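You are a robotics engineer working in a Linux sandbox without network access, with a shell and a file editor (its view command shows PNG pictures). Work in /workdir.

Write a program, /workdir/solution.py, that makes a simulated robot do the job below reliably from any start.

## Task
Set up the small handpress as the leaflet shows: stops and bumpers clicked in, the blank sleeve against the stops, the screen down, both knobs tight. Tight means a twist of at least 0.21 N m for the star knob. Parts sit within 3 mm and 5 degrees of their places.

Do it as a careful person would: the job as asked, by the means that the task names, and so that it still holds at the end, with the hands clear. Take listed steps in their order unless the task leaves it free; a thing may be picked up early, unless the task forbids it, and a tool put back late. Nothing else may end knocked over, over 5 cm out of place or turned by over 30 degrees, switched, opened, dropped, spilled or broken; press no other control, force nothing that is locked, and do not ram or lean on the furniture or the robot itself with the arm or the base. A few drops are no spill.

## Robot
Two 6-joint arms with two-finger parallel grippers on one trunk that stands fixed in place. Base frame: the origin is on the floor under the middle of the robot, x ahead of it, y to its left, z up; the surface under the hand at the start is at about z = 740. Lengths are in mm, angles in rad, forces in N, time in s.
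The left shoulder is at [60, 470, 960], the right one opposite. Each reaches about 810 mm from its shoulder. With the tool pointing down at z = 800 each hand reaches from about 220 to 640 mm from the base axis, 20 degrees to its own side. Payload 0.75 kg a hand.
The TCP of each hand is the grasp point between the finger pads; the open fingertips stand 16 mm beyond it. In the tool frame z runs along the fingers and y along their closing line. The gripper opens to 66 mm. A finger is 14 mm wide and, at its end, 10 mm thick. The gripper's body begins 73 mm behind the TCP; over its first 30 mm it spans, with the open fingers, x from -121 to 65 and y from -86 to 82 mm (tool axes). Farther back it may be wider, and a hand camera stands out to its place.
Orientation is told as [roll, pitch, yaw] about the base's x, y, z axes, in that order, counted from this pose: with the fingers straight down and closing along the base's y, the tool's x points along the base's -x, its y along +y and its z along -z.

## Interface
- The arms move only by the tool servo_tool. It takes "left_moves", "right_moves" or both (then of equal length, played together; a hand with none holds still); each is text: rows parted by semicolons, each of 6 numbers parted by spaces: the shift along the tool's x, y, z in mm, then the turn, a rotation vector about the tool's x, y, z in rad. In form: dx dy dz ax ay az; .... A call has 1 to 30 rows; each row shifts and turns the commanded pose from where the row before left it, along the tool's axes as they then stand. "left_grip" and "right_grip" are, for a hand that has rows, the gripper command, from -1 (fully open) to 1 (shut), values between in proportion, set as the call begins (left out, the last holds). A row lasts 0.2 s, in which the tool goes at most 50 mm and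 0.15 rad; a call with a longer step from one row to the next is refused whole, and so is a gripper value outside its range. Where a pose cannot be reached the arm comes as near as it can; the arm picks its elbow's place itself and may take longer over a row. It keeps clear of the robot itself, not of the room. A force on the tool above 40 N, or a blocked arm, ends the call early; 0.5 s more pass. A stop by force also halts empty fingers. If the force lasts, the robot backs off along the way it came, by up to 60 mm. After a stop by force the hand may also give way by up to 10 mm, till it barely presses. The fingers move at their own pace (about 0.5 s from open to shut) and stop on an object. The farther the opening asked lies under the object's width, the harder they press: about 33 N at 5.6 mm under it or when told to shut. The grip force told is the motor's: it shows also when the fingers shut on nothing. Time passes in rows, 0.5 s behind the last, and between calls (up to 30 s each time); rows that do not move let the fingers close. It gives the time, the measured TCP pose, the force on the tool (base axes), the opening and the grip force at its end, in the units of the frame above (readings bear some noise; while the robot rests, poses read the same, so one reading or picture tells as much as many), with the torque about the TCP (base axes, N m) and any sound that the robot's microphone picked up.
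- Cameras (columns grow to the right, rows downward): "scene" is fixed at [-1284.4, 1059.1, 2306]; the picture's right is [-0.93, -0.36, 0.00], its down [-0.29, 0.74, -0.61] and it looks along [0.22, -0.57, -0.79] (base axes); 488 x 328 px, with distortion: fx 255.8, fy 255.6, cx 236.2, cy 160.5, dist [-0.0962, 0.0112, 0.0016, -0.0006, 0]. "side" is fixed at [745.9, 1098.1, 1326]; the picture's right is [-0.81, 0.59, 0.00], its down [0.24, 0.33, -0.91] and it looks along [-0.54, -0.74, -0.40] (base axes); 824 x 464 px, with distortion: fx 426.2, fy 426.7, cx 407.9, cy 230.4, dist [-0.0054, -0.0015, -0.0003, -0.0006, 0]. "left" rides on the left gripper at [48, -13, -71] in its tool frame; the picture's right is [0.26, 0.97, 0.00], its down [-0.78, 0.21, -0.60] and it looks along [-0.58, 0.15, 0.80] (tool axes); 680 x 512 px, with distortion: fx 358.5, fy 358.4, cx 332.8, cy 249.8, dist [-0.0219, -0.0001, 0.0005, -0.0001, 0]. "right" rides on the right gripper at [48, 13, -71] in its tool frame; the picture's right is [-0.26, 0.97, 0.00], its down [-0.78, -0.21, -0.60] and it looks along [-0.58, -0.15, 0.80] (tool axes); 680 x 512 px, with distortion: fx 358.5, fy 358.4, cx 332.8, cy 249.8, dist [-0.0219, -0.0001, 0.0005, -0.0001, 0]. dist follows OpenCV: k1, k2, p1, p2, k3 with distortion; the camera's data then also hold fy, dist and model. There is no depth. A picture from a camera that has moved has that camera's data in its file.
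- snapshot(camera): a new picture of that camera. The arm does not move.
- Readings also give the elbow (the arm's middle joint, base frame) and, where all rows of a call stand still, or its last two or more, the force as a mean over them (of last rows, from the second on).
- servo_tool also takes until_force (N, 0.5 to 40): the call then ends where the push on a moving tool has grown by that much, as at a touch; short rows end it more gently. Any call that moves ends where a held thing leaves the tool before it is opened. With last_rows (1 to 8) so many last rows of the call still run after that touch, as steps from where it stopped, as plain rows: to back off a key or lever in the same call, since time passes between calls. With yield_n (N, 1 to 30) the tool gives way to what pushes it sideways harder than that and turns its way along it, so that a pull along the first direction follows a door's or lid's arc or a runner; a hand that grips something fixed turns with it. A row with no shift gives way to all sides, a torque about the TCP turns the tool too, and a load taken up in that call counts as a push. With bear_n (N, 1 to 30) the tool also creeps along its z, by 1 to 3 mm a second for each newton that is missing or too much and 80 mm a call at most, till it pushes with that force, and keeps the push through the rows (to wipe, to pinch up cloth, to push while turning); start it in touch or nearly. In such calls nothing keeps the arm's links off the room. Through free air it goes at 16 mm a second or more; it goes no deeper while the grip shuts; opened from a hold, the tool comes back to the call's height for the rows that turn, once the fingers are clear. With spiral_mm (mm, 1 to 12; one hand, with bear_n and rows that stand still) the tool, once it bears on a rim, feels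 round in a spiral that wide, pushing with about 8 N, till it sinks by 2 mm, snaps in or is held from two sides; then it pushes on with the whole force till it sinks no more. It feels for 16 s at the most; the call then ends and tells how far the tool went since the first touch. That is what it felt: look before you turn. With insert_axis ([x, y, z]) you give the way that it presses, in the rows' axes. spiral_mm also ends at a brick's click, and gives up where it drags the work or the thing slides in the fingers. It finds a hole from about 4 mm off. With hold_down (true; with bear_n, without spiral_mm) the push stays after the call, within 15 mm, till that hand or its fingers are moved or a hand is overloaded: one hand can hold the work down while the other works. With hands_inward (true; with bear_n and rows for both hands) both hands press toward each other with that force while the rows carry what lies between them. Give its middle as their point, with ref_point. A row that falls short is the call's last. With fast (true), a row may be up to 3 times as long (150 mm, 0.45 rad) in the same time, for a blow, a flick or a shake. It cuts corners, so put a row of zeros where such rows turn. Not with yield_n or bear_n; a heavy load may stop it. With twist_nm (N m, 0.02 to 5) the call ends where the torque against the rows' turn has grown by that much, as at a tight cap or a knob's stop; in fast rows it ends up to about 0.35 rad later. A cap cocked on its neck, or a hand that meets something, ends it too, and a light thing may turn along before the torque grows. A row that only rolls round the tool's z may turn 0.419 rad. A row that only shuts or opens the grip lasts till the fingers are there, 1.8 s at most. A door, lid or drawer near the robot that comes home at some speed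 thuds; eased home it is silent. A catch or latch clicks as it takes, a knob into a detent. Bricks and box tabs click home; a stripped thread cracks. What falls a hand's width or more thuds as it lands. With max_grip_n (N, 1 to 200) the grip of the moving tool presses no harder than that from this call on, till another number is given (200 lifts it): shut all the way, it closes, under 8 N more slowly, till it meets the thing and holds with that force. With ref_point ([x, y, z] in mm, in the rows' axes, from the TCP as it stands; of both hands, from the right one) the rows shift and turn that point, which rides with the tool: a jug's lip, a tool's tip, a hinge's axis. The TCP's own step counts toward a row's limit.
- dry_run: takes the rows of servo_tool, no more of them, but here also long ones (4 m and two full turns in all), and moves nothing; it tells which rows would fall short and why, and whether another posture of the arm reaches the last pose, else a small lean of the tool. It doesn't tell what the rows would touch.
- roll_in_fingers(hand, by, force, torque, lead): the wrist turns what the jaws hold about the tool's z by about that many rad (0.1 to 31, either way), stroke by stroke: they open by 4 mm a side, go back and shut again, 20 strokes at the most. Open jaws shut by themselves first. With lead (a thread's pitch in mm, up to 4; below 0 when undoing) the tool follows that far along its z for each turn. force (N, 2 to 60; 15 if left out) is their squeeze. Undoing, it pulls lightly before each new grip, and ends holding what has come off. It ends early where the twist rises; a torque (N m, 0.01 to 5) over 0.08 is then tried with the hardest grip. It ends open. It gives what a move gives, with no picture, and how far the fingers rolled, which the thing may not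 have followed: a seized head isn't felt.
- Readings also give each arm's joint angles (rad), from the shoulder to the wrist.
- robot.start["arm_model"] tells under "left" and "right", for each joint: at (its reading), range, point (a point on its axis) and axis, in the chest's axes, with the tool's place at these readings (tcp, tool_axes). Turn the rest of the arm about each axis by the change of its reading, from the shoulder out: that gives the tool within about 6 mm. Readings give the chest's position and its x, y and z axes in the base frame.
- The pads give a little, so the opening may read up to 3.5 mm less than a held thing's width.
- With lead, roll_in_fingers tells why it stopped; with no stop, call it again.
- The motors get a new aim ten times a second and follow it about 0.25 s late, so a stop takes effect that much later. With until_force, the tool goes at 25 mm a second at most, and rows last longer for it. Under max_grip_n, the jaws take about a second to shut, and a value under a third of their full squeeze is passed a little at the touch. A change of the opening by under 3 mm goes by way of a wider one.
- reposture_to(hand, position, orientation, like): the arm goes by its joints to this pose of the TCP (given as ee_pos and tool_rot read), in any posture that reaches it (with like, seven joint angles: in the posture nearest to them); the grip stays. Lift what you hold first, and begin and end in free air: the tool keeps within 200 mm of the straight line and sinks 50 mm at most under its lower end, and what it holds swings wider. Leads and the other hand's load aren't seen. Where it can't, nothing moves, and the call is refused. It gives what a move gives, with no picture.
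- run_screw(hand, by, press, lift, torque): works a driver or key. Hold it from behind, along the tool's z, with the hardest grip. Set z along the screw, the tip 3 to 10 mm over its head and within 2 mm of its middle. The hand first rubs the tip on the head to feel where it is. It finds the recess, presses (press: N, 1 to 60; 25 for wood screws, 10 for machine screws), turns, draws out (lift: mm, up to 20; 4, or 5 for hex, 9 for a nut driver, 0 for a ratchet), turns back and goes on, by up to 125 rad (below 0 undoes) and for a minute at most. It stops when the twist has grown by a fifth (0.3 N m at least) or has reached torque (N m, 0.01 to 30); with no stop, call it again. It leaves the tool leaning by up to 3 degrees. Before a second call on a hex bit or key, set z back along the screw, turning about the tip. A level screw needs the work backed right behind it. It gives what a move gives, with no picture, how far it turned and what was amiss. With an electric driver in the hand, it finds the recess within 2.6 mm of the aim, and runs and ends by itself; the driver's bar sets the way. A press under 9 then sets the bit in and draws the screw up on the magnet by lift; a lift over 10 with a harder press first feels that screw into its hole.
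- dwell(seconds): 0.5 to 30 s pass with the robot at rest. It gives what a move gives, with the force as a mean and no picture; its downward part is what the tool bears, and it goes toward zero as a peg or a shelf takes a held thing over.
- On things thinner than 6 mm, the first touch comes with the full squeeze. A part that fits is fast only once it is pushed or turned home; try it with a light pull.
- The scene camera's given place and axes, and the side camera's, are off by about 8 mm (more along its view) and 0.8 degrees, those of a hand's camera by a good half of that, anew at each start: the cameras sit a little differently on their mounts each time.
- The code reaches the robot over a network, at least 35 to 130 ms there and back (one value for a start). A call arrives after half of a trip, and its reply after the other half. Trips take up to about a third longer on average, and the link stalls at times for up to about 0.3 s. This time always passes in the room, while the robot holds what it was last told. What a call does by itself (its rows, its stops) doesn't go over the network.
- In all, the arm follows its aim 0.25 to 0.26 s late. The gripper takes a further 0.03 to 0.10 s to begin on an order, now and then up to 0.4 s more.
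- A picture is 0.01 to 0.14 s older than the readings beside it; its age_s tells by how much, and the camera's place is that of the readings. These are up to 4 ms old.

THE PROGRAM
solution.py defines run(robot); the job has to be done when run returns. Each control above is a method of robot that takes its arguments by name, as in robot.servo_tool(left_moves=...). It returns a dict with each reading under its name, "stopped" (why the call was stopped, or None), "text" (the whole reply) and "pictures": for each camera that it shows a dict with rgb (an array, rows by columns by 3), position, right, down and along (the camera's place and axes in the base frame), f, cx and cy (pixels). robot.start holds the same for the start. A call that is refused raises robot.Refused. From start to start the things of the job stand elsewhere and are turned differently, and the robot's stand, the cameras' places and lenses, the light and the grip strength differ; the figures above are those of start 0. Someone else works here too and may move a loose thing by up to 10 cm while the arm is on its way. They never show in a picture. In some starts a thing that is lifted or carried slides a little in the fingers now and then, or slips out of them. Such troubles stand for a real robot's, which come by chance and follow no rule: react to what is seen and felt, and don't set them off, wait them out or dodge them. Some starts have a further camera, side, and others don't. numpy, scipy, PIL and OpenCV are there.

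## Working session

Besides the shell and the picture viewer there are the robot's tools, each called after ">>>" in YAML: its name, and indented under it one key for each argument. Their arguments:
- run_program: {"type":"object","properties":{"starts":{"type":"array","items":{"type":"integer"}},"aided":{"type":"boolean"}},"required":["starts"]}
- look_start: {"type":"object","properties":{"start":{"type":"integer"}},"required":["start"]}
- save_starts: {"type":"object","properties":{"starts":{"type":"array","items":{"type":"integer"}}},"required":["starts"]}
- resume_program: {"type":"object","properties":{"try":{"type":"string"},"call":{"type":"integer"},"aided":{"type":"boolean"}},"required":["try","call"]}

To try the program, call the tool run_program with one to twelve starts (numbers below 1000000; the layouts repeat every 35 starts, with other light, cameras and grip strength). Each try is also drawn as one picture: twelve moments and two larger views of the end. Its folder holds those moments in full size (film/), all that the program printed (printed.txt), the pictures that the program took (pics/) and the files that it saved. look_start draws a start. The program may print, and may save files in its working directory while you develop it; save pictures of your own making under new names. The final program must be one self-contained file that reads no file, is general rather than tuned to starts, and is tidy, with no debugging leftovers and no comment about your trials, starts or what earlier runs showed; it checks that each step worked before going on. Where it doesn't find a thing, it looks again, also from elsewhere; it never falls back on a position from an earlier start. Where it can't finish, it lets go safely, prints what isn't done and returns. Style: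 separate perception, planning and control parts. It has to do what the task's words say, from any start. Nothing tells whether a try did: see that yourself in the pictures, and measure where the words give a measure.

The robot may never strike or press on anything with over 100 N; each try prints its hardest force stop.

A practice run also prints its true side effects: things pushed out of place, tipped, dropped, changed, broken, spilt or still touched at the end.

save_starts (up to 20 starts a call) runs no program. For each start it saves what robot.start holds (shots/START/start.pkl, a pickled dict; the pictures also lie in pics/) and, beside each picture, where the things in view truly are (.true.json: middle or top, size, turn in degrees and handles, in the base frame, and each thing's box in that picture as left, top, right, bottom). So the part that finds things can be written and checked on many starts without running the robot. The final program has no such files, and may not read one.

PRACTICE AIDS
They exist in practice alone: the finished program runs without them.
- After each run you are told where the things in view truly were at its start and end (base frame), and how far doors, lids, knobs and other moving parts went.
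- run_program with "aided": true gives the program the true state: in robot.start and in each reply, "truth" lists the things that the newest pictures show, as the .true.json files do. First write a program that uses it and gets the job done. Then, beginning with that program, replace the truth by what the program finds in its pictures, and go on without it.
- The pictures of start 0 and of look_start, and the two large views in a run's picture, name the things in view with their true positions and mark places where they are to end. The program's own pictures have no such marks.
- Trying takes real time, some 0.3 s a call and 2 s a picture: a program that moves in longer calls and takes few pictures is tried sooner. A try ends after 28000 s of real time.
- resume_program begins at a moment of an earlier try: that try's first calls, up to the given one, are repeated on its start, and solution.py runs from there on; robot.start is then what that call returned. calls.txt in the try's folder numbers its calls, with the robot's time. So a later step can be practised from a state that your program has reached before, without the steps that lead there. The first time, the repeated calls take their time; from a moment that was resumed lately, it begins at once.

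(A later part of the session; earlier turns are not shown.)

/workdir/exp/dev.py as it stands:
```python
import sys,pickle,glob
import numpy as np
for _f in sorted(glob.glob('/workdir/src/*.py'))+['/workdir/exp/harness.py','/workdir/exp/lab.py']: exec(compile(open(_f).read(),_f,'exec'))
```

```bash
cd /workdir; cat src/60_job.py src/54_hands.py
```

```text
# ----------------------------------------------------------------------------
# The job
# ----------------------------------------------------------------------------

class Job:
    """Goes through the leaflet's steps, and makes up for what goes wrong."""

    ROUNDS = 12     # of acting and checking, for one step
    PULLS = 6       # at the bed, in all

    def __init__(self, robot):
        self.rig, self.scene = Rig(robot), Scene()
        self.mover = Mover(self.rig, self.scene)
        self.scout = Scout(self.rig, self.mover, self.scene)
        self.hands = Hands(self.rig, self.mover, self.scene)
        self.fitter = Fitter(self.rig, self.mover, self.scene, self.scout, self.hands)
        self.part = None    # the thing that the present step is about
        self.done = self.pulls = 0

    @property
    def holder(self):
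        return next((arm for arm in self.rig.arms if arm.held), None)

    def pull_bed(self):
        """Draw the bed nearer by its recess, where it lies too far away and there is room."""
        bed, mover = self.scene.bed, self.mover
        while self.pulls < self.PULLS:
            way = plan_pull(self.rig.arms, bed, mover.ground(*filter(bed.carries, self.scene.things)))
            arm, T = plan_hook(self.rig.arms, bed.pose, mover.ground()) if way >= 8 else (None, None)
            if arm is None:
                return
            self.pulls += 1
            local = inverse(bed.pose) @ T
            mover.park(self.rig.other(arm))
            mover.travel(arm, shifted(T, 50 * Z), FULL_OPENING, rest=1)
            if not (self.scene.refit_bed([self.rig.look(arm)]) or bed.fresh):
                raise Failure("the bed is not where it was")
            T = bed.pose @ local
            mover.line(arm, mover.swung(arm, T, FINGERTIP, 22), opening=0, rest=2)
            self.rig.settle(arm, mover.swung(arm, T, FINGERTIP, 12), tolerance=1.5, tries=3)
            mover.lower(arm, FINGERTIP, arm.tool[2, 3] - T[2, 3], 1.0, wiggle=0)
            log("  hook", twist_between(T, arm.tool)[:3])
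            came = np.zeros(3)
            if arm.tool[2, 3] < T[2, 3] + 3:
                came = mover.drag(arm, -(way + HOOK_GAP + 1) * X)
            else:
                arm.shunned.append(arm.q)
            mover.line(arm, shifted(arm.tool, 3 * X))
            mover.rise(arm, 30)
            self.scout.locate(bed, [shifted(bed.pose, share * min(came[0] + HOOK_GAP, 0) * X) for share in (1, 0.75, 0.5, 0)])
            log("pulled", way, came, bed.place - bed.home)

    def slide_tray(self, tray, shift):
        """Draw the tray along by one of its blocks, with all that lies on it."""
        hold = Access(self.rig.arms, grasps_for(TRAY), [tray.pose], self.mover.ground(tray)).cheapest()
        if hold is None:
            raise Failure("the tray cannot be grasped")
        self.hands.reach_for(tray, hold)
        self.mover.grip(hold.arm, 0)
        came = self.mover.drag(hold.arm, shift)
        self.scene.put(tray, shifted(tray.pose, came))
        self.hands.release(hold.arm, hold.opening)
        self.scout.locate(tray, [tray.pose, shifted(tray.pose, -came * [1, 1, 0])])
        log("tray", shift, came, tray.place - tray.home)

    def make_room(self, thing):
        """Do something about a thing that cannot be grasped where it is taken to lie."""
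        if thing.fresh:
            shifts = [(tray, shift) for tray in self.scene.all(TRAY) if (
                shift := plan_tray_shift(self.rig.arms, thing, tray, self.scene.things, self.scene.table)) is not None]
            if shifts:
                self.slide_tray(*shifts[0])
            else:
                self.hands.push(thing)
        self.scout.locate(thing, [thing.pose])

    def choose(self, kind, seat, detour):
        """The first leg of the way to a seat, for the part at hand or else for the easiest thing of a kind."""
        things = [self.part] if self.part else self.scene.loose(kind)
        legs = [plan_leg(self.rig.arms, thing, self.scene.bed.pose, seat, self.mover.ground(thing), detour)
                for thing in things]
        self.part, leg = min(zip(things, legs), key=lambda pair: pair[1].cost)
        return leg

    def fetch(self, kind, seat):
        """Get a thing into a hand so that it can be fitted to a seat. Returns the hold for that."""
        detour = 2.0
        for _ in range(14):
            leg, holder = self.choose(kind, seat, detour), self.holder
            log("leg", kind.name, self.part.place, "%.1f" % leg.cost, "held" if holder else "", "staged" * leg.staged, "t %.0f" % self.rig.reply["t"])
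            if not np.isfinite(leg.cost) and holder:
                self.hands.put_back(holder)
                self.scout.locate(self.part, [self.part.pose])
            elif not np.isfinite(leg.cost):
                self.make_room(self.part)
            elif holder is None:
                self.hands.pick(self.part, leg.take)
            elif leg.leave.arm is not holder:
                self.hands.hand_over(holder, leg.leave)
            elif leg.staged:
                self.hands.set_down(leg.leave)
                detour += 3
            else:
                return leg.leave
        raise Failure(f"the {kind.name} cannot be grasped so that it fits")

    def recover(self, setbacks):
        """Get the hands clear and find out how things stand. After every second setback, begin anew with the part."""
        for arm in sorted(self.rig.arms, key=lambda arm: bool(arm.held)):
            self.hands.clear(arm)
        self.scout.locate(self.scene.bed, [self.scene.bed.pose])
        if self.holder and setbacks % 2 == 0 and self.part.kind is not SQUEEGEE:
            self.hands.put_back(self.holder)
        if self.part and not self.holder:
            self.scout.locate(self.part, [self.part.pose])

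    def step(self, kind, seat):
        """Fit a thing of a kind to a seat, and see that it sits."""
        self.part, self.scene.bed.fresh = None, False
        setbacks, trouble = 0, None
        for _ in range(self.ROUNDS):
            try:
                if trouble:
                    self.recover(setbacks)
                    trouble = None
                if self.part and not self.holder and self.fitter.finish(self.part, seat):
                    return self.scene.settle(self.part, seat)
                if self.scene.loose(SCREEN) and not self.holder:
                    self.pull_bed()
                self.fitter.place(self.fetch(kind, seat))
            except TROUBLES as failure:
                log("SETBACK", repr(failure), "t %.0f" % self.rig.reply["t"], self.rig.robot.n, "" if isinstance(failure, Failure) else traceback.format_exc())
                setbacks, trouble = setbacks + 1, failure
        raise Failure(trouble or f"the {kind.name} does not come to sit")

    def stand_down(self):
        """Put down what a hand still holds, and take both hands clear."""
        for arm in self.rig.arms:
            with contextlib.suppress(*TROUBLES):
                if arm.held:
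                    self.hands.clear(arm)
                if arm.held:
                    self.hands.put_back(arm)
            with contextlib.suppress(*TROUBLES):
                self.hands.clear(arm)

    def run(self):
        try:
            if self.scene.bed is None:
                self.scout.explore()
            for kind, seat in LEAFLET[self.done:]:
                log_step(self)
                self.step(kind, seat)
                self.done += 1
        except TROUBLES as failure:
            print(f"Stopped: {failure}. Not fitted:", ", ".join(kind.name for kind, _ in LEAFLET[self.done:]))
        else:
            print("The press is set up.")
        self.stand_down()


def run(robot):
    Job(robot).run()


# ----------------------------------------------------------------------------
# Control: taking things and letting them go
# ----------------------------------------------------------------------------

class Hands:
    """Takes, carries and leaves things, guided by the hands' cameras."""

    def __init__(self, rig, mover, scene):
        self.rig, self.mover, self.scene = rig, mover, scene

    def reach_for(self, thing, hold):
        """Bring the open fingers round a thing, looking at it on the way. Returns their grasp on it."""
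        arm, mover, grasp = hold.arm, self.mover, hold.grasp.on_twin(inverse(thing.pose) @ hold.pose)
        mover.park(self.rig.other(arm))
        mover.travel(arm, mover.hover(arm, hold.tool, 75, hold.opening), hold.opening, rest=1)
        views, before, least = [self.rig.look(arm)], thing.pose, 0.2 if thing.fresh else 0.65 * thing.kind.sure
        score = first = self.scene.refit_resting(thing, views)
        if score > 0.7 * least:
            mover.line(arm, arm.eye.tool(mover.above(arm, thing.pose @ grasp.tool, 25)), 20, rest=1)
            views.append(self.rig.look(arm))
            self.scene.refit_resting(thing, views)
            score = confirmation(thing.shape, thing.pose, views[1:], self.scene.others(thing))
        log("  reach", thing.kind.name, arm.name, "tilt %.0f" % (grasp.tilt / DEG), hold.opening, twist_between(before, thing.pose) * [1, 1, 1, 57, 57, 57], "%.2f %.2f" % (first, score))
        if score < least or gap(before, thing.pose) > 8 + 6 * thing.fresh:
            thing.pose = before
            raise Failure(f"the {thing.kind.name} is not where it was")
        thing.fresh = False
        T = thing.pose @ grasp.tool
        low = mover.ground(thing).headroom(carry(T, finger_points(hold.opening)))
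        T = shifted(T, np.clip(0.6 - low, 0, 1.5) * Z)
        mover.line(arm, shifted(T, 10 * Z))
        self.rig.settle(arm, shifted(T, 10 * Z), tolerance=1.5, tries=2)
        mover.line(arm, T, 6)
        self.rig.settle(arm, T, tolerance=1.0, tries=3)
        return grasp

    def close_on(self, arm, thing, grasp):
        """Shut the fingers on a thing, which they centre and square between them."""
        opening = arm.opening
        self.mover.grip(arm, 0, thing.kind.squeeze)
        if not -5 - 8 * grasp.rough < arm.opening - grasp.width < 2.5 + 5 * grasp.rough:
            log("  missed", arm.opening, grasp.width)
            arm.shunned.append(arm.q)
            self.mover.grip(arm, opening)
            raise Failure(f"the fingers missed the {thing.kind.name}")
        G = inverse(arm.tool) @ thing.pose
        G = shifted(G, -Y * carry(G, carry(grasp.tool, FINGERTIP))[1])
        if not grasp.rough:
            G = turned(G, np.cross(G[:3, :3] @ grasp.tool[:3, 1], Y), FINGERTIP)
        arm.held, arm.grasp, arm.style, arm.source = thing, G, grasp, None

    def pick(self, thing, hold):
        arm = hold.arm
        self.close_on(arm, thing, self.reach_for(thing, hold))
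        arm.source = thing.pose
        self.mover.rise(arm, 30, 8, rest=1)
        self.inspect(arm, self.rig.look(arm))

    def put_back(self, arm):
        """Put the held thing down, so as to begin anew with it."""
        mover = self.mover
        T = plan_set_aside(arm, self.scene.bed.pose, mover.ground(arm.held))
        log("  put back", T[:3, 3])
        mover.park(self.rig.other(arm))
        mover.travel(arm, arm.eye.tool(mover.above(arm, T, 25)))
        mover.line(arm, shifted(T, 8 * Z))
        self.rig.settle(arm, shifted(T, 8 * Z), tolerance=1.5, tries=2)
        mover.line(arm, T, 4)
        self.release(arm, arm.opening + 10)

    def inspect(self, arm, view):
        """Find in the hand's own picture how it holds its thing."""
        G, score = fit_in_hand(arm.held.kind, arm.grasp, view, arm.style.rough)
        log("  inhand", twist_between(arm.grasp, G) * [1, 1, 1, 57, 57, 57], "%.2f" % score, "open", arm.opening)
        if score > 0.2:
            arm.grasp, arm.held.pose = G, arm.tool @ G

    def release(self, arm, opening, height=35):
        arm.held = None
        self.mover.grip(arm, opening)
        self.mover.rise(arm, height)

    def withdraw(self, arm):
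        """Draw the open fingers straight back, and park the hand."""
        self.mover.line(arm, arm.tool @ pose(-25 * Z), 6)
        self.mover.line(arm, arm.tool @ pose(-85 * Z), 30)
        self.mover.park(arm)

    def clear(self, arm):
        """Bring a hand out of whatever it has got into, and park it. It keeps only what comes along freely."""
        mover = self.mover
        self.rig.sync(arm)
        with contextlib.suppress(Failure):
            if arm.held:
                mover.grip(arm, 0, arm.held.kind.squeeze)
        if not arm.held and arm.squeeze > 4 and arm.opening > 4:
            mover.grip(arm, arm.opening + 12)
        if arm.tool[2, 3] < self.scene.table + 125:
            try:
                mover.rise(arm, 25, 6)
            except Failure:
                arm.held = None
                mover.grip(arm, arm.opening + 8)
                mover.run(arm, [arm.q - SHOULDER * angle for angle in (0.02, 0.05, 0.09)])
        mover.park(arm)

    def set_down(self, hold):
        """Put the held thing down on a stage."""
        arm, mover = hold.arm, self.mover
        thing, local = arm.held, inverse(self.scene.bed.pose) @ hold.pose
        mover.travel(arm, shifted(hold.pose, 25 * Z) @ inverse(arm.grasp), rest=1)
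        self.aim(arm)
        goal = self.scene.bed.pose @ local
        T, point = goal @ inverse(arm.grasp), arm.grasp[:3, 3]
        mover.line(arm, mover.swung(arm, T, point, 8))
        self.rig.settle(arm, mover.swung(arm, T, point, 6), point, tolerance=1.0, tries=3)
        mover.lower(arm, point, thing.place[2] - goal[2, 3], 1.5, wiggle=0)
        log("  set", twist_between(goal, thing.pose) * [1, 1, 1, 57, 57, 57])
        self.release(arm, hold.opening)
        thing.pose = level(*thing.place[:2], goal[2, 3], yaw_of(thing.pose))

    def aim(self, arm, wary=True):
        """Find the held thing and the bed in one picture, so that the errors of the camera's pose cancel."""
        view = self.rig.look(arm)
        self.inspect(arm, view)
        if not self.scene.refit_bed([view]) and wary and not self.scene.bed.fresh:
            raise Failure("the bed is not where it was")
        return view

    def meet(self, giver, hold, twin):
        """Bring the other hand's open fingers round the thing that a hand holds out, looking at it on the way."""
        thing, taker, mover, views = giver.held, hold.arm, self.mover, []

        def goal(back):
            return thing.pose @ twin @ hold.grasp.tool @ pose(-back * Z)

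        mover.travel(taker, goal(110), min(hold.grasp.width + 20, FULL_OPENING))
        for back in (60, 22):
            mover.line(taker, goal(back), 20, rest=1)
            views.append(self.rig.look(taker))
            before = thing.pose
            score = self.scene.refit(thing, views, (3, 3, 3, 0.04, 0.04, 0.04))
            giver.grasp = inverse(giver.tool) @ thing.pose
            log("  meet", twist_between(before, thing.pose) * [1, 1, 1, 57, 57, 57], "%.2f" % score)
        mover.line(taker, goal(8), 6)
        self.rig.settle(taker, goal(8), tolerance=1.2, tries=3)
        mover.line(taker, goal(0), 4)
        self.rig.settle(taker, goal(0), tolerance=0.8, tries=3)

    def hand_over(self, giver, hold):
        """Pass the held thing to the other hand."""
        thing, taker = giver.held, hold.arm
        meeting, twin = plan_meeting(giver, taker, thing.kind, hold.grasp)
        self.mover.travel(giver, meeting @ inverse(giver.grasp), rest=1)
        self.inspect(giver, self.rig.look(giver))
        try:
            self.meet(giver, hold, twin)
            self.close_on(taker, thing, hold.grasp.on_twin(twin))
        except Failure:
            self.withdraw(taker)
            raise
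        giver.held = None
        self.mover.grip(giver, giver.opening + 8)
        self.withdraw(giver)
        self.inspect(taker, self.rig.look(taker))

    def push(self, thing):
        """Push a thing that cannot be grasped to a freer place."""
        mover = self.mover
        arm, T, shift = plan_push(self.rig.arms, thing, mover.ground(thing))
        log("  push", thing.kind.name, shift)
        mover.park(self.rig.other(arm))
        mover.travel(arm, arm.eye.tool(mover.above(arm, T, 30)), 0)
        self.rig.settle(arm, arm.eye.tool(mover.above(arm, T, 22)), tolerance=1.5, tries=3)
        mover.line(arm, T, 6)
        self.rig.settle(arm, T, tolerance=1.2, tries=2)
        mover.line(arm, shifted(T, shift), 3)
        mover.line(arm, shifted(T, shift - 4 * unit(shift)))
        mover.rise(arm, 30)
        thing.pose = shifted(thing.pose, shift - 3 * unit(shift))

    def touch(self, thing, spot, force):
        """Press on a spot of a thing with the shut fingertips. Returns the arm, and how high over the spot they stay."""
        mover = self.mover
        arm, T = plan_touch(self.rig.arms, spot, mover.ground(thing))
        mover.park(self.rig.other(arm))
        mover.travel(arm, mover.swung(arm, T, FINGERTIP, 22), 0)
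        mover.line(arm, mover.swung(arm, T, FINGERTIP, 8))
        self.rig.settle(arm, mover.swung(arm, T, FINGERTIP, 6), tolerance=1.2, tries=3)
        mover.lower(arm, FINGERTIP, arm.tool[2, 3] - T[2, 3], force, wiggle=0)
        return arm, arm.tool[2, 3] - T[2, 3]
```

```bash
cd /workdir; cat src/35_scene.py; cat exp/pl4.py exp/a.py; cat exp/pl5.py
```

```text
# ----------------------------------------------------------------------------
# Perception: the things on the table
# ----------------------------------------------------------------------------

def fit_in_hand(kind, G, view, rough):
    """The pose of a held thing in the tool's frame, starting from G, and how well the hand's picture confirms it.

    The picture hardly tells a shift along its line of sight; that is inferred where the thing has slid downward.
    """
    own = copy.copy(view)
    own.pose = view.eye.mount
    sight, pivot = unit(FINGERTIP - own.origin), 0.05 if kind.fold else 0.01

    def fitted(start, slack, reaches, penalty):
        T = fit_shape(kind.shape, start, [own], slack, (), reaches, sight)
        return agreement(kind.shape, T, [own])[0] - penalty, T

    first = fitted(G, (2, 2, 2, 0.1, 0.1, 0.2) if rough else (2, 0.3, 2, 0.01, pivot, 0.02), (10, 6, 4, 2, 2), 0.0)
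    if first[0] > 0.55 and gap(first[1], G) < 1.5:
        return first[::-1]
    across = unit(np.cross(Y, sight))
    merit, T = max([first] + [
        fitted(shifted(turned(G, angle * Y, FINGERTIP - 4 * Z), way * across), (2, 0.3, 2, 0.01, 0.1, 0.02), (8, 4, 2),
               0.06 + 0.08 * abs(angle) + 0.004 * abs(way))
        for angle in (0, -0.07, 0.07, -0.15, 0.15, -0.35, 0.35, -0.6, 0.6) for way in (0, -3, 3, -6, 6, -10, 10)],
        key=lambda fit: fit[0])
    down, shift = -view.tool[2, :3], (carry(T @ inverse(G), FINGERTIP) - FINGERTIP) @ across
    slip = shift * (down @ across) / ((down @ across) ** 2 + 0.05)
    if abs(shift) > 1.5 and slip > 2.5:
        merit, T = fitted(shifted(T, min(slip, 7) * (down @ sight) * sight), (2, 0.3, 2, 0.01, 0.05, 0.02), (4, 2), 0)
    return T, merit


class Scene:
    """What is known of the things on the table."""

    def __init__(self):
        self.things = []
        self.bed = None
        self.table, self.tone = TABLE, None     # the table's height, and the middle tones of all on it

    def find_bed(self, relief):
        """Make a first find of the bed. Returns its pose."""
        self.tone = np.median(relief.tones(TABLE + 10).reshape(-1, 3), 0)
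        poses = search(BED, relief, [], Ground([], TABLE), self.tone, [0])
        if not poses:
            raise Failure("the bed of the press is not to be seen")
        return level(*poses[0][:3, 3], yaw_of(poses[0]))

    def set_bed(self, T):
        self.bed, self.table = Thing(BED, T), T[2, 3] - BED_HEIGHT
        self.things[:] = [self.bed]

    def take_stock(self, relief, anywhere=False):
        """Seek the things that are not known yet. Returns the kinds of which some are still missing."""
        for kind, count, rises in STOCK:
            count -= len(self.all(kind))
            if count:
                hints = [other.pose @ T for sought, known, T in HINTS if sought is kind for other in self.all(known)]
                rises = ANY_HEIGHT if anywhere and max(rises) else rises
                poses = search(kind, relief, self.things, Ground(self.things, self.table), self.tone, rises, count, hints)
                self.things += [Thing(kind, T) for T in poses]
        return [kind for kind, count, _ in STOCK if len(self.all(kind)) < count]

    def apart_from(self, thing):
        """All things but one, and but those that ride on it."""
        return [other for other in self.things
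                if other is not thing and (thing is not self.bed or other.seat is None)]

    def put(self, thing, T):
        """Note where a thing is; the bed and the tray take along what lies on them."""
        if thing is self.bed:
            self.move_bed(level(*T[:3, 3], yaw_of(T)))
        elif thing.kind is TRAY:
            change = level(*T[:2, 3], thing.place[2], yaw_of(T)) @ inverse(thing.pose)
            for other in list(filter(thing.carries, self.things)):
                other.pose = change @ other.pose
        else:
            thing.pose = T

    def looks(self, thing):
        """The kind of a thing; the bed's takes in the parts that are fitted to it."""
        if thing is not self.bed:
            return thing.kind
        fitted = [(other.shape, other.seat) for other in self.things if other.seat is not None]
        return Kind(BED.name, assembly([(BED.shape, np.eye(4)), *fitted]), sure=BED.sure)

    def recognise(self, thing, views, hints):
        """Try some guesses at where a thing is. Returns whether one of them holds."""
        kind = self.looks(thing)
        if kind is KNOB:
            hints = [T @ level(0, 0, 0, yaw * DEG) for T in hints for yaw in (0, 20, 40)]
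        merit, T = max((judge(kind, T, views, self.apart_from(thing)) for T in hints), key=lambda fit: fit[0])
        log("  recognise", thing.kind.name, "%.2f" % merit, twist_between(hints[0], T) * [1, 1, 1, 57, 57, 57])
        if merit > kind.sure:
            self.put(thing, T)
        return merit > kind.sure

    def seek(self, thing, views, low, high, hints):
        """Seek a thing between two corners on the table. Returns whether it is found."""
        known = self.apart_from(thing)
        relief = Relief(views, np.maximum(low, WORKSPACE[0]), np.minimum(high, WORKSPACE[1]),
                        [other for other in known if other.kind is SQUEEGEE])
        rises = [0] if thing.kind in (BED, TRAY, BOARD) else ANY_HEIGHT
        poses = search(self.looks(thing), relief, known, Ground(known, self.table), self.tone, rises, 1, hints)
        if poses:
            self.put(thing, poses[0])
        return bool(poses)

    def all(self, kind):
        return [thing for thing in self.things if thing.kind is kind]

    def loose(self, kind):
        return [thing for thing in self.all(kind) if thing.seat is None]

    def others(self, thing):
        """The shapes that may hide a thing."""
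        return [(other.shape, other.pose) for other in self.things
                if other is not thing and gap(other.pose, thing.pose) < 320]

    def refit(self, thing, views, slack, reaches=(10, 6, 4, 2, 2)):
        """Move a thing onto its edges in some views. Returns how well it then agrees with them."""
        others = self.others(thing)
        thing.pose = fit_shape(thing.shape, thing.pose, views, slack, others, reaches)
        return agreement(thing.shape, thing.pose, views, others)[0]

    def refit_resting(self, thing, views):
        """Refit a thing that can only have slid or turned on what it lies on. Returns how well it is confirmed."""
        smooth = thing.kind in (STOP, BUMPER) and abs(thing.pose[2, 2]) > 0.98
        self.refit(thing, views, (3, 3, 0.15, 0.003, 0.003, 0.001 if smooth else 0.06))
        return confirmation(thing.shape, thing.pose, views, self.others(thing))

    def move_bed(self, T):
        self.bed.pose = T
        for thing in self.things:
            if thing.seat is not None:
                thing.pose = T @ thing.seat

    def refit_bed(self, views):
        """Find the bed anew in some views, since it slides rather easily. Returns False if they speak against it."""
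        bed, before = self.bed, self.bed.pose
        bed.pose = level(*bed.place[:2], self.table + BED_HEIGHT, yaw_of(bed.pose))
        score = self.refit(bed, views, (2.5, 2.5, 0.7, 0.002, 0.002, 0.017), (8, 5, 3, 2))
        log("  bed", twist_between(before, bed.pose) * [1, 1, 1, 57, 57, 57], "%.2f" % score)
        self.move_bed(bed.pose if score > 0.4 else before)
        return score > 0.4 or agreement(bed.shape, before, views, self.others(bed))[1] < 80

    def anchor(self, view):
        """Correct the pose of a view, so that it shows the bed just where that is taken to be."""
        bed = self.bed
        seen = fit_shape(bed.shape, bed.pose, [view], (1, 1, 1, 0.003, 0.003, 0.004), self.others(bed), (4, 2, 2))
        log("   anchor", twist_between(bed.pose, seen) * [1, 1, 1, 57, 57, 57])
        view.pose = bed.pose @ inverse(seen) @ view.pose

    def find_stud(self, near, views):
        """The foot of the free part of a stud, going by the jaw that sits on it, and how well the views agree."""
        jaw = min(self.all(JAW), key=lambda thing: gap(thing.pose, near))
        others = [pair for pair in self.others(jaw) if pair[0] is not BED.shape]
        fits = [fit_shape(JAW_ON_STUD, shifted(jaw.pose, (x, y, 0)), views, (3, 3, 0.05, 0.005, 0.005, 0.06), others,
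                          (10, 6, 4, 2, 2)) for x, y in ((0, 0), *circle(3.5, count=6))]
        score, T = max(((agreement(JAW_ON_STUD, T, views, others)[0], T) for T in fits), key=lambda pair: pair[0])
        log("   stud", twist_between(jaw.pose, T) * [1, 1, 1, 57, 57, 57], "%.2f" % score)
        return carry(T, 8 * Z), score

    def skew(self, jaw, views):
        """How far a fitted jaw is turned on its stud, as far as some views tell."""
        others = self.others(jaw)
        fits = [fit_shape(jaw.shape, jaw.pose @ level(0, 0, 0, yaw * DEG), views, (2, 2, 0.5, 0.01, 0.01, 0.1), others,
                          (5, 3, 2, 2)) for yaw in (-4, 0, 4)]
        score, T = max(((agreement(jaw.shape, T, views, others)[0], T) for T in fits), key=lambda pair: pair[0])
        log("   skew", twist_between(jaw.pose, T) * [1, 1, 1, 57, 57, 57], "%.2f" % score)
        return twist_between(jaw.pose, T)[5] * (score > 0.4)

    def miss(self, thing, seat):
        """The twist from a seat to a thing's pose, along the bed's axes."""
        local = inverse(self.bed.pose) @ thing.pose
        twist = min((twist_between(seat, twin) for twin in thing.kind.twins(local)), key=lambda t: t[3:] @ t[3:])
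        return twist * [1, 1, 1, 1, 1, bool(thing.kind.fold)]

    def settle(self, thing, seat):
        """Note a thing as fitted to the bed."""
        thing.seat, thing.pose = seat, self.bed.pose @ seat
exec(open('/workdir/exp/dev.py').read())
log=lambda *a:None
def setup(s):
    S=undump('/workdir/scenes/%d.pkl'%s); st=pickle.load(open(f'/workdir/shots/{s}/start.pkl','rb')); A=[Arm(h,st) for h in HANDS]
    return S,A
def gr(S,*w): return Ground([t for t in S.things if t not in w],S.table)
def pull(S,A):
    bed=S.bed; way=plan_pull(A,bed,gr(S,*filter(bed.carries,S.things)))
    if way>=8:
        arm,T=plan_hook(A,bed.pose,gr(S))
        if arm is None: return ' nohook'
        S.move_bed(shifted(bed.pose,-way*X)); return ' pull%d'%way
    return ''
def sim(s,upto=None):
    S,A=setup(s); out='%d:'%s; t0=time.time()
    for n,(kind,seat) in enumerate(LEAFLET):
        if S.loose(SCREEN): out+=pull(S,A)
        if n==upto: return S,A
        C=S.loose(kind)
        if not C: out+=' ?'; continue
        for rnd in range(3):
            legs=[plan_leg(A,t,S.bed.pose,seat,gr(S,t),2) for t in C]; t,leg=min(zip(C,legs),key=lambda p:p[1].cost); C=[t]
            if np.isfinite(leg.cost):
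                out+=' %s%.0f%s%s'%(kind.name[:2],leg.cost,'s'*leg.staged,'h'*(leg.take.arm is not leg.leave.arm)+('/%.0f'%(leg.leave.arc/DEG) if leg.leave.arc else '')); break
            out+=' %s![%s t%.0f]'%(kind.name,t.place.round(),tilt_of(t.pose)/DEG)
            sh=[(tr,x) for tr in S.all(TRAY) if (x:=plan_tray_shift(A,t,tr,S.things,S.table)) is not None]
            if sh: S.put(sh[0][0],shifted(sh[0][0].pose,sh[0][1])); out+=' tray%s'%sh[0][1][:2].round(); continue
            try: a,T,w=plan_push(A,t,gr(S,t)); t.pose=shifted(t.pose,w-3*unit(w)); out+=' push%s'%w[:2].round()
            except Failure: out+=' NOPUSH'; break
        else: out+=' GIVEUP'
        S.settle(t,seat)
    print(out,'%.0fs'%(time.time()-t0),flush=True)
if __name__=='__main__':
    for s in map(int,sys.argv[1:]): sim(s)
def run(robot):
    import resource
    J=resume(robot) if CK else Job(_Proxy(robot)); _J[0]=J
    try: J.run()
    except Exception: log(traceback.format_exc()); raise
    log('END',J.done,'t',J.rig.reply['t'],'peak MB',resource.getrusage(resource.RUSAGE_SELF).ru_maxrss/1e3,'cpu',time.process_time())
import sys; A_=sys.argv[1:]; sys.argv=sys.argv[:1]
exec(open('/workdir/exp/pl4.py').read())
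ims=[]
for s in map(int,A_):
    S,A=setup(s); g=gr(S); h=g.maps[0].reshape(g.SIZE)[100:680,150:1450]
    im=cv2.applyColorMap(np.clip((h-738)*6,0,255).astype(np.uint8),cv2.COLORMAP_TURBO)[::-1,::-1].copy(); cv2.putText(im,str(s),(10,40),0,1.2,(255,255,255),2); ims.append(im)
    print(s,'bed',S.bed.place,yaw_of(S.bed.pose)/DEG,A[0].chain.shoulder,A[1].chain.shoulder)
    print('  take',*['%s %.1f'%(t.kind.name[:3],grasp_cost(A,t.kind,t.pose,gr(S,t))) for t in S.things if t.kind not in(BED,TRAY,BOARD)])
    print('  seat',*['%s %.1f'%(k.name[:3],Access(A,grasps_for(k),k.twins(S.bed.pose@T),gr(S),k.drop).costs.min()) for k,T in LEAFLET])
cv2.imwrite('v/a.png',np.vstack(ims))
```

```bash
cd /workdir; cat src/22_parts.py src/21_hand.py; sed -n 1,200p src/10_geometry.py | grep -n "^def \|^class " 
```

```text
TABLE, BED_HEIGHT = 740.0, 30.0
WORKSPACE = np.array([[220.0, -660.0], [780.0, 660.0]])

# Places on the bed, whose frame lies in the middle of its top with x toward the hinge.
RECESS = (-10.0, 25.0)
STOP_HOLES = [(75.0, 58.5), (-95.0, 58.5), (-146.6, 25.0)]
BUMPER_HOLES = [(-154.0, 89.0), (-154.0, -39.0)]
STUDS = [(139.0, 73.0), (139.0, -23.0)]
SLOT = (-60.0, -90.0)
NOTCH = (-10.0, -10.5)
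SPARE_SPOTS = [(50.0, -85.0), (-148.0, -88.0)]
SCREEN_SEAT = level(-5, 25, 6)
HINGE_TOP, STUD_TOP, STEM, THREAD_PITCH = 6.0, 41.0, 8.0, 1.0


def bed_shape():
    shape = Shape(8).prism(rectangle(-180, 180, -120, 120), -30, 0, foot=False)
    shape.solids.clear()
    shape.solid(rectangle(-180, 180, -120, 120), -30, -9)
    for block in ((-180, -136.5, -120, 120), (116.5, 180, -120, 120), (-137, -30, 50.5, 120), (10, 117, 50.5, 120),
                  (-137, -30, -120, -0.5), (10, 117, -120, -0.5), (-31, 11, 71, 120), (-31, 11, -120, -21)):
        shape.solid(rectangle(*block), -10, 0)
    half = np.array([[-126.5, 25.5], [-20, 25.5], [-20, 46], [20, 46], [20, 25.5], [126.5, 25.5]])
    shape.mark(np.r_[half, -half] + RECESS, 0)
    for hole in STOP_HOLES:
        shape.mark(circle(4, hole, 12), 0).mark(circle(7, hole, 12), 0)
    for hole in BUMPER_HOLES:
        shape.mark(circle(5, hole, 12), 0)
    shape.prism(rectangle(-118, -2, -104, -76), 0, 12).mark(rectangle(-108, -12, -94, -86), 12)
    shape.mark(rectangle(122, 163, -50, 100), HINGE_TOP).solid(rectangle(122, 163, -50, 100), 0, HINGE_TOP)
    shape.solid(rectangle(163, 178, -50, 100), 0, 13)
    shape.step = 4
    for stud in STUDS:
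        shape.prism(circle(3, stud, 12), HINGE_TOP, STUD_TOP, foot=False)
    return shape


def tray_shape():
    shape = Shape(8).prism(rectangle(-170, 170, -128, 128), -8, 0, foot=False)
    shape.prism(rectangle(-150, 90, 96, 112), 0, 12.5).prism(rectangle(18, 38, -50, 70), 0, 10)
    shape.prism(rectangle(111, 139, -46, 74), 0, 19)
    for x in (-85, 85):
        shape.prism(rectangle(x - 6, x + 6, -128, -66), 0, 10)
    return shape


def board_shape():
    shape = Shape(8).prism(rectangle(-170, 170, -130, 130), -8, 0, foot=False)
    for x in (-100, 100):
        shape.prism(rectangle(x - 6, x + 6, -120, 120), 0, 10)
    return shape


def screen_shape():
    shape = Shape(8).prism(rectangle(-160, 160, -80, 80), 0, 20).mark(rectangle(-138, 128, -58, 58), 20)
    shape.solids.clear()
    for bar in ((-160, -138, -80, 80), (128, 160, -80, 80), (-139, 129, 58, 80), (-139, 129, -80, -58)):
        shape.solid(rectangle(*bar), 0, 20)
    shape.solid(rectangle(-139, 129, -59, 59), 0, 1)
    return shape.mark(circle(3.8, (144, 48), 10), 20).mark(circle(3.8, (144, -48), 10), 20)


def peg_shape(head, height, stem):
    shape = Shape(3).lathe([(head, 0), (head, height - 0.8), (head - 0.7, height)], (0, 2))
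    return shape.lathe([(stem - 0.8, -STEM), (stem, 0.8 - STEM), (stem, 0)], (0, 2), 12)


def knob_shape():
    star = circle(14.6 + 1.74 * np.cos(np.arange(36) * np.pi / 3), count=36)
    return Shape(3).prism(star, 11, 23, core=circle(14.6, count=12)).prism(circle(7.5, count=12), 0, 11)


def jaw_shape():
    shape = Shape(3).prism(rectangle(-15, 21.3, -21, 21), 0, 8).prism(rectangle(17.6, 21.3, -21, 21), -8, 0)
    return shape.mark(circle(3.4, count=12), 8)


def squeegee_shape():
    handle = [(3.6, 18), (3.6, 70), (3.1, 71.8), (1.8, 73.1), (0.3, 73.6)]
    return Shape(5).lathe(handle, (0,), 12, (42.1, 5.5)).prism(rectangle(-47, 47, -3, 3), 0, 18)


class Kind:
    """A sort of thing, with its shape.

    Fold is how many turns about its z leave it the same (0: any), drop how far over its seat it may be let go,
    and squeeze the hardest grip that it gets. Rests are the tilts, in degrees, at which it can lie. Colour tells
    by lightness, redness and yellowness whether a spot may belong to it, and sure is the merit that a find needs.
    """

    def __init__(self, name, shape, fold=1, drop=0.0, squeeze=200, rests=(0,), colour=None, sure=0.52):
        self.name, self.shape, self.fold, self.drop, self.squeeze = name, shape, fold, drop, squeeze
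        self.rests, self.colour, self.sure = np.array(rests) * DEG, colour, sure

    def twins(self, T, count=24):
        """The poses that cannot be told from T."""
        count = self.fold or count
        if not self.fold and abs(T[2, 2]) < 0.98:
            T = T @ level(0, 0, 0, np.arctan2(T[2, 1], T[2, 0]))
        return [T @ level(0, 0, 0, 2 * np.pi * k / count) for k in range(count)]

    def alike(self, A, B):
        """Are two poses turned in about the same way?"""
        M = A[:3, :3].T @ B[:3, :3]
        if not self.fold:
            return M[2, 2] > 0.88
        return M[2, 2] + (abs if self.fold == 2 else float)(M[0, 0] + M[1, 1]) > 2.75


def is_red(light, red, yellow):
    return red > 0.35


def is_green(light, red, yellow):
    return red < -0.22


def is_black(light, red, yellow):
    return (light < -0.15) & (red < 0.03) & (yellow < -0.02)


def is_white(light, red, yellow):
    return (light > 0.1) & (red < 0.03) & (yellow < -0.02)


BED = Kind("bed", bed_shape(), sure=0.45)
TRAY = Kind("tray", tray_shape(), sure=0.45)
BOARD = Kind("board", board_shape(), fold=2, sure=0.45)
PLATEN = Kind("platen", Shape(8).prism(rectangle(-126, 126, -25, 25), 0, 9), fold=2, drop=1, colour=is_green)
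STOP = Kind("stop", peg_shape(11, 5, 3.9), fold=0, drop=4, rests=(0, 48, 90, 180), colour=is_red)
BUMPER = Kind("bumper", peg_shape(10, 6, 4.8), fold=0, drop=4, rests=(0, 57, 90, 180), colour=is_black)
SLEEVE = Kind("sleeve", Shape(8).prism(rectangle(-125, 125, -22, 22), 0, 3, foot=False), fold=2, drop=5, squeeze=12,
              colour=is_white)
SCREEN = Kind("screen", screen_shape())
JAW = Kind("jaw", jaw_shape(), drop=3, rests=(0, -14, -28, 180))
KNOB = Kind("knob", knob_shape(), fold=0, rests=(0, 54, 90, 180), colour=is_black)
SQUEEGEE = Kind("squeegee", squeegee_shape(), fold=2, sure=0.38)
JAW_ON_STUD = jaw_shape().prism(circle(3, count=16), 8, 15, foot=False)

# What lies about at first, in the order in which it is sought: how many, and how high over the table.
LOW, ANY_HEIGHT = range(0, 19, 3), range(0, 73, 3)
STOCK = [(SCREEN, 1, [18]), (PLATEN, 1, [18]), (SLEEVE, 1, [18]), (TRAY, 1, [0]), (SQUEEGEE, 1, [11]), (BOARD, 1, [0]),
         (KNOB, 2, LOW), (JAW, 2, LOW), (STOP, 3, LOW), (BUMPER, 2, LOW)]
# Likely places of one kind of thing in the frame of another: the holder on the tray, and the board under the platen.
HINTS = [(SQUEEGEE, TRAY, level(127, 14, 3, np.pi / 2)), *[(BOARD, PLATEN, level(0, y, -10)) for y in (97, -97)]]

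# The leaflet's steps in their order: each part, and its seat in the bed's frame.
LEAFLET = [(PLATEN, level(*RECESS, -9)),
           *[(STOP, level(*hole, 0)) for hole in STOP_HOLES],
           *[(BUMPER, level(*hole, 0)) for hole in BUMPER_HOLES],
           (SLEEVE, level(-10.6, 25.5, 0)),
           (SCREEN, SCREEN_SEAT),
           *[(JAW, level(*stud, 26)) for stud in STUDS],
           *[(KNOB, level(*stud, 34)) for stud in STUDS],
           (SQUEEGEE, level(*SLOT, -6))]


class Thing:
    """One thing on the table or in a hand."""

    def __init__(self, kind, T):
        self.kind, self.pose = kind, T
        self.seat = None        # its pose in the bed's frame, once it is fitted
        self.home = T[:3, 3]    # where it was at first
        self.fresh = False      # has it just been sought anew, after a doubt?

    @property
    def shape(self):
        return self.kind.shape

    @property
    def place(self):
        return self.pose[:3, 3]

    def carries(self, other):
        """Does another thing lie over this board?"""
        low, high = self.shape.boxes[:, 0].min(0), self.shape.boxes[:, 1].max(0)
        place = carry(inverse(self.pose), other.place)
        return np.all((low[:2] < place[:2]) & (place[:2] < high[:2]))


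def assembly(parts):
    """One shape made of several, each at its pose."""
    whole = Shape(None)
    for shape, T in parts:
        edges = shape.edges @ T[:3, :3].T
        edges[:, 0] += T[:3, 3]
        whole.edges, whole.sharp = np.r_[whole.edges, edges], np.r_[whole.sharp, shape.sharp]
        whole.solids += [Convex(carry(T, solid.corners)) for solid in shape.solids]
    return whole


# A finger as it looks, and the block that its end needs room for; y is counted outward from the pad.
FINGER = [
    Convex([[-2.4, 0, 16.6], [7.7, 0, 17.6], [-2.4, 2, 16.6], [7.7, 2, 17.6], [-14, 2.5, -15], [17, 1.5, -15],
            [-11, 14, -15], [14, 16, -15]]),
    Convex([[-14, 2.5, -15], [17, 1.5, -15], [-11, 14, -15], [14, 16, -15], [-30, 6, -60], [30, 1, -50],
            [-26, 34, -60], [26, 32, -45], [26, 1, -39]]),
    Convex([[26, 1, -39], [26, 42, -39], [28, 1, -50], [28, 56, -50], [34, 4, -62], [34, 56, -62], [34, 4, -75],
            [34, 56, -75], [-30, 6, -60], [-30, 6, -75], [-26, 56, -60], [-26, 56, -75], [14, 42, -39]]),
]
FINGER_END = Convex(list(itertools.product((-7, 7), (0, 10), (-15, 16.4))))
# The body of the right hand; that of the left one is its mirror image.
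BODY = [Convex(list(itertools.product(*spans))) for spans in (
    ((-36, 36), (-86, 86), (-103, -73)),        # the rail of the fingers
    ((-121, -36), (-25, 25), (-115, -73)),      # the bracket
    ((36, 65), (-2, 28), (-105, -68)),          # the camera
    ((-42, 42), (-40, 40), (-225, -103)))]      # the wrist
# Corners of the line that a finger's silhouette follows in its own camera.
FINGER_LINE = np.array([[-20.13, 4.94, -33.4], [-2.27, -0.02, 16.62], [7.69, 0.36, 18.1], [12.19, 11.91, -5.9]])
FINGERTIP = np.array([0.0, 0.0, 16.4])
FULL_OPENING = 66.0
TRUNK = 168.0   # the robot keeps its hands about this far ahead of its middle


5:def unit(v):
10:def wrap(angle):
14:def rot(vector):
18:def rotvec(R):
22:def pose(p=(0, 0, 0), R=None):
30:def level(x, y, z, yaw=0.0):
34:def inverse(T):
38:def carry(T, points):
42:def shifted(T, shift):
46:def turned(T, vector, point):
52:def nudged(T, twist):
57:def twist_between(A, B):
61:def yaw_of(T):
65:def tilt_of(T):
69:def gap(A, B):
73:class Convex:
100:class Chain:
159:def tool_axes(heading, tilt=0.0, roll=0.0):
```

```bash
cd /workdir; export OMP_NUM_THREADS=1 OPENBLAS_NUM_THREADS=1; (python3 exp/pl4.py 2 22 15 > /tmp/a.txt &  python3 exp/pl4.py 34 12 18 > /tmp/b.txt; wait); cat /tmp/a.txt /tmp/b.txt; python3 exp/pl5.py 22 15 2 >/dev/null
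```

```text
2: pull41 pl1 st1 st1 st4 bu2 bu3 sl4s sc0 ja5s jaw![[ 693. -190.  745.] t25] NOPUSH kn4s kn4/60 sq1 9s
22: pull41 pl2 st1 st1 st1 bu1 bumper![[ 569. -286.  759.] t90] push[24. 14.] bumper![[ 591. -273.  759.] t90] NOPUSH sl1 sc1 ja4s ja12s kn3/60 kn2/60 sq1 11s
15: pull41 pl2 st2 st1 st1 bu2 bumper![[ 568. -271.  756.] t57] push[-53.   0.] bu1 sl1 sc1 ja13s jaw![[ 702. -385.  747.] t0] tray[-41.   0.] ja5s kn5s kn2/60 sq1 12s
34: pull41 pl2 st2 st1 st1 bu1 bu1 sl2 sc0 jaw![[ 535. -277.  750.] t14] push[ 14. -24.] jaw![[ 547. -299.  750.] t14] push[ -0. -53.] ja12s jaw![[ 659. -347.  742.] t14] tray[-41.   0.] ja4s kn4s kn2/60 sq0 13s
12: pull41 pl9s st1 st1 st3 bu2 bu6s sl1 sc3 ja3 ja6 kn1/60 kn1/60 sq4 8s
18: pull47 pl3 st1 st2 st9sh bu2 bu7s sl2 sc3 ja1 ja1 kn1/60 kn1/60 squeegee![[ 684. -293.  752.] t3] tray[-41.   0.] sq14h 9s
```

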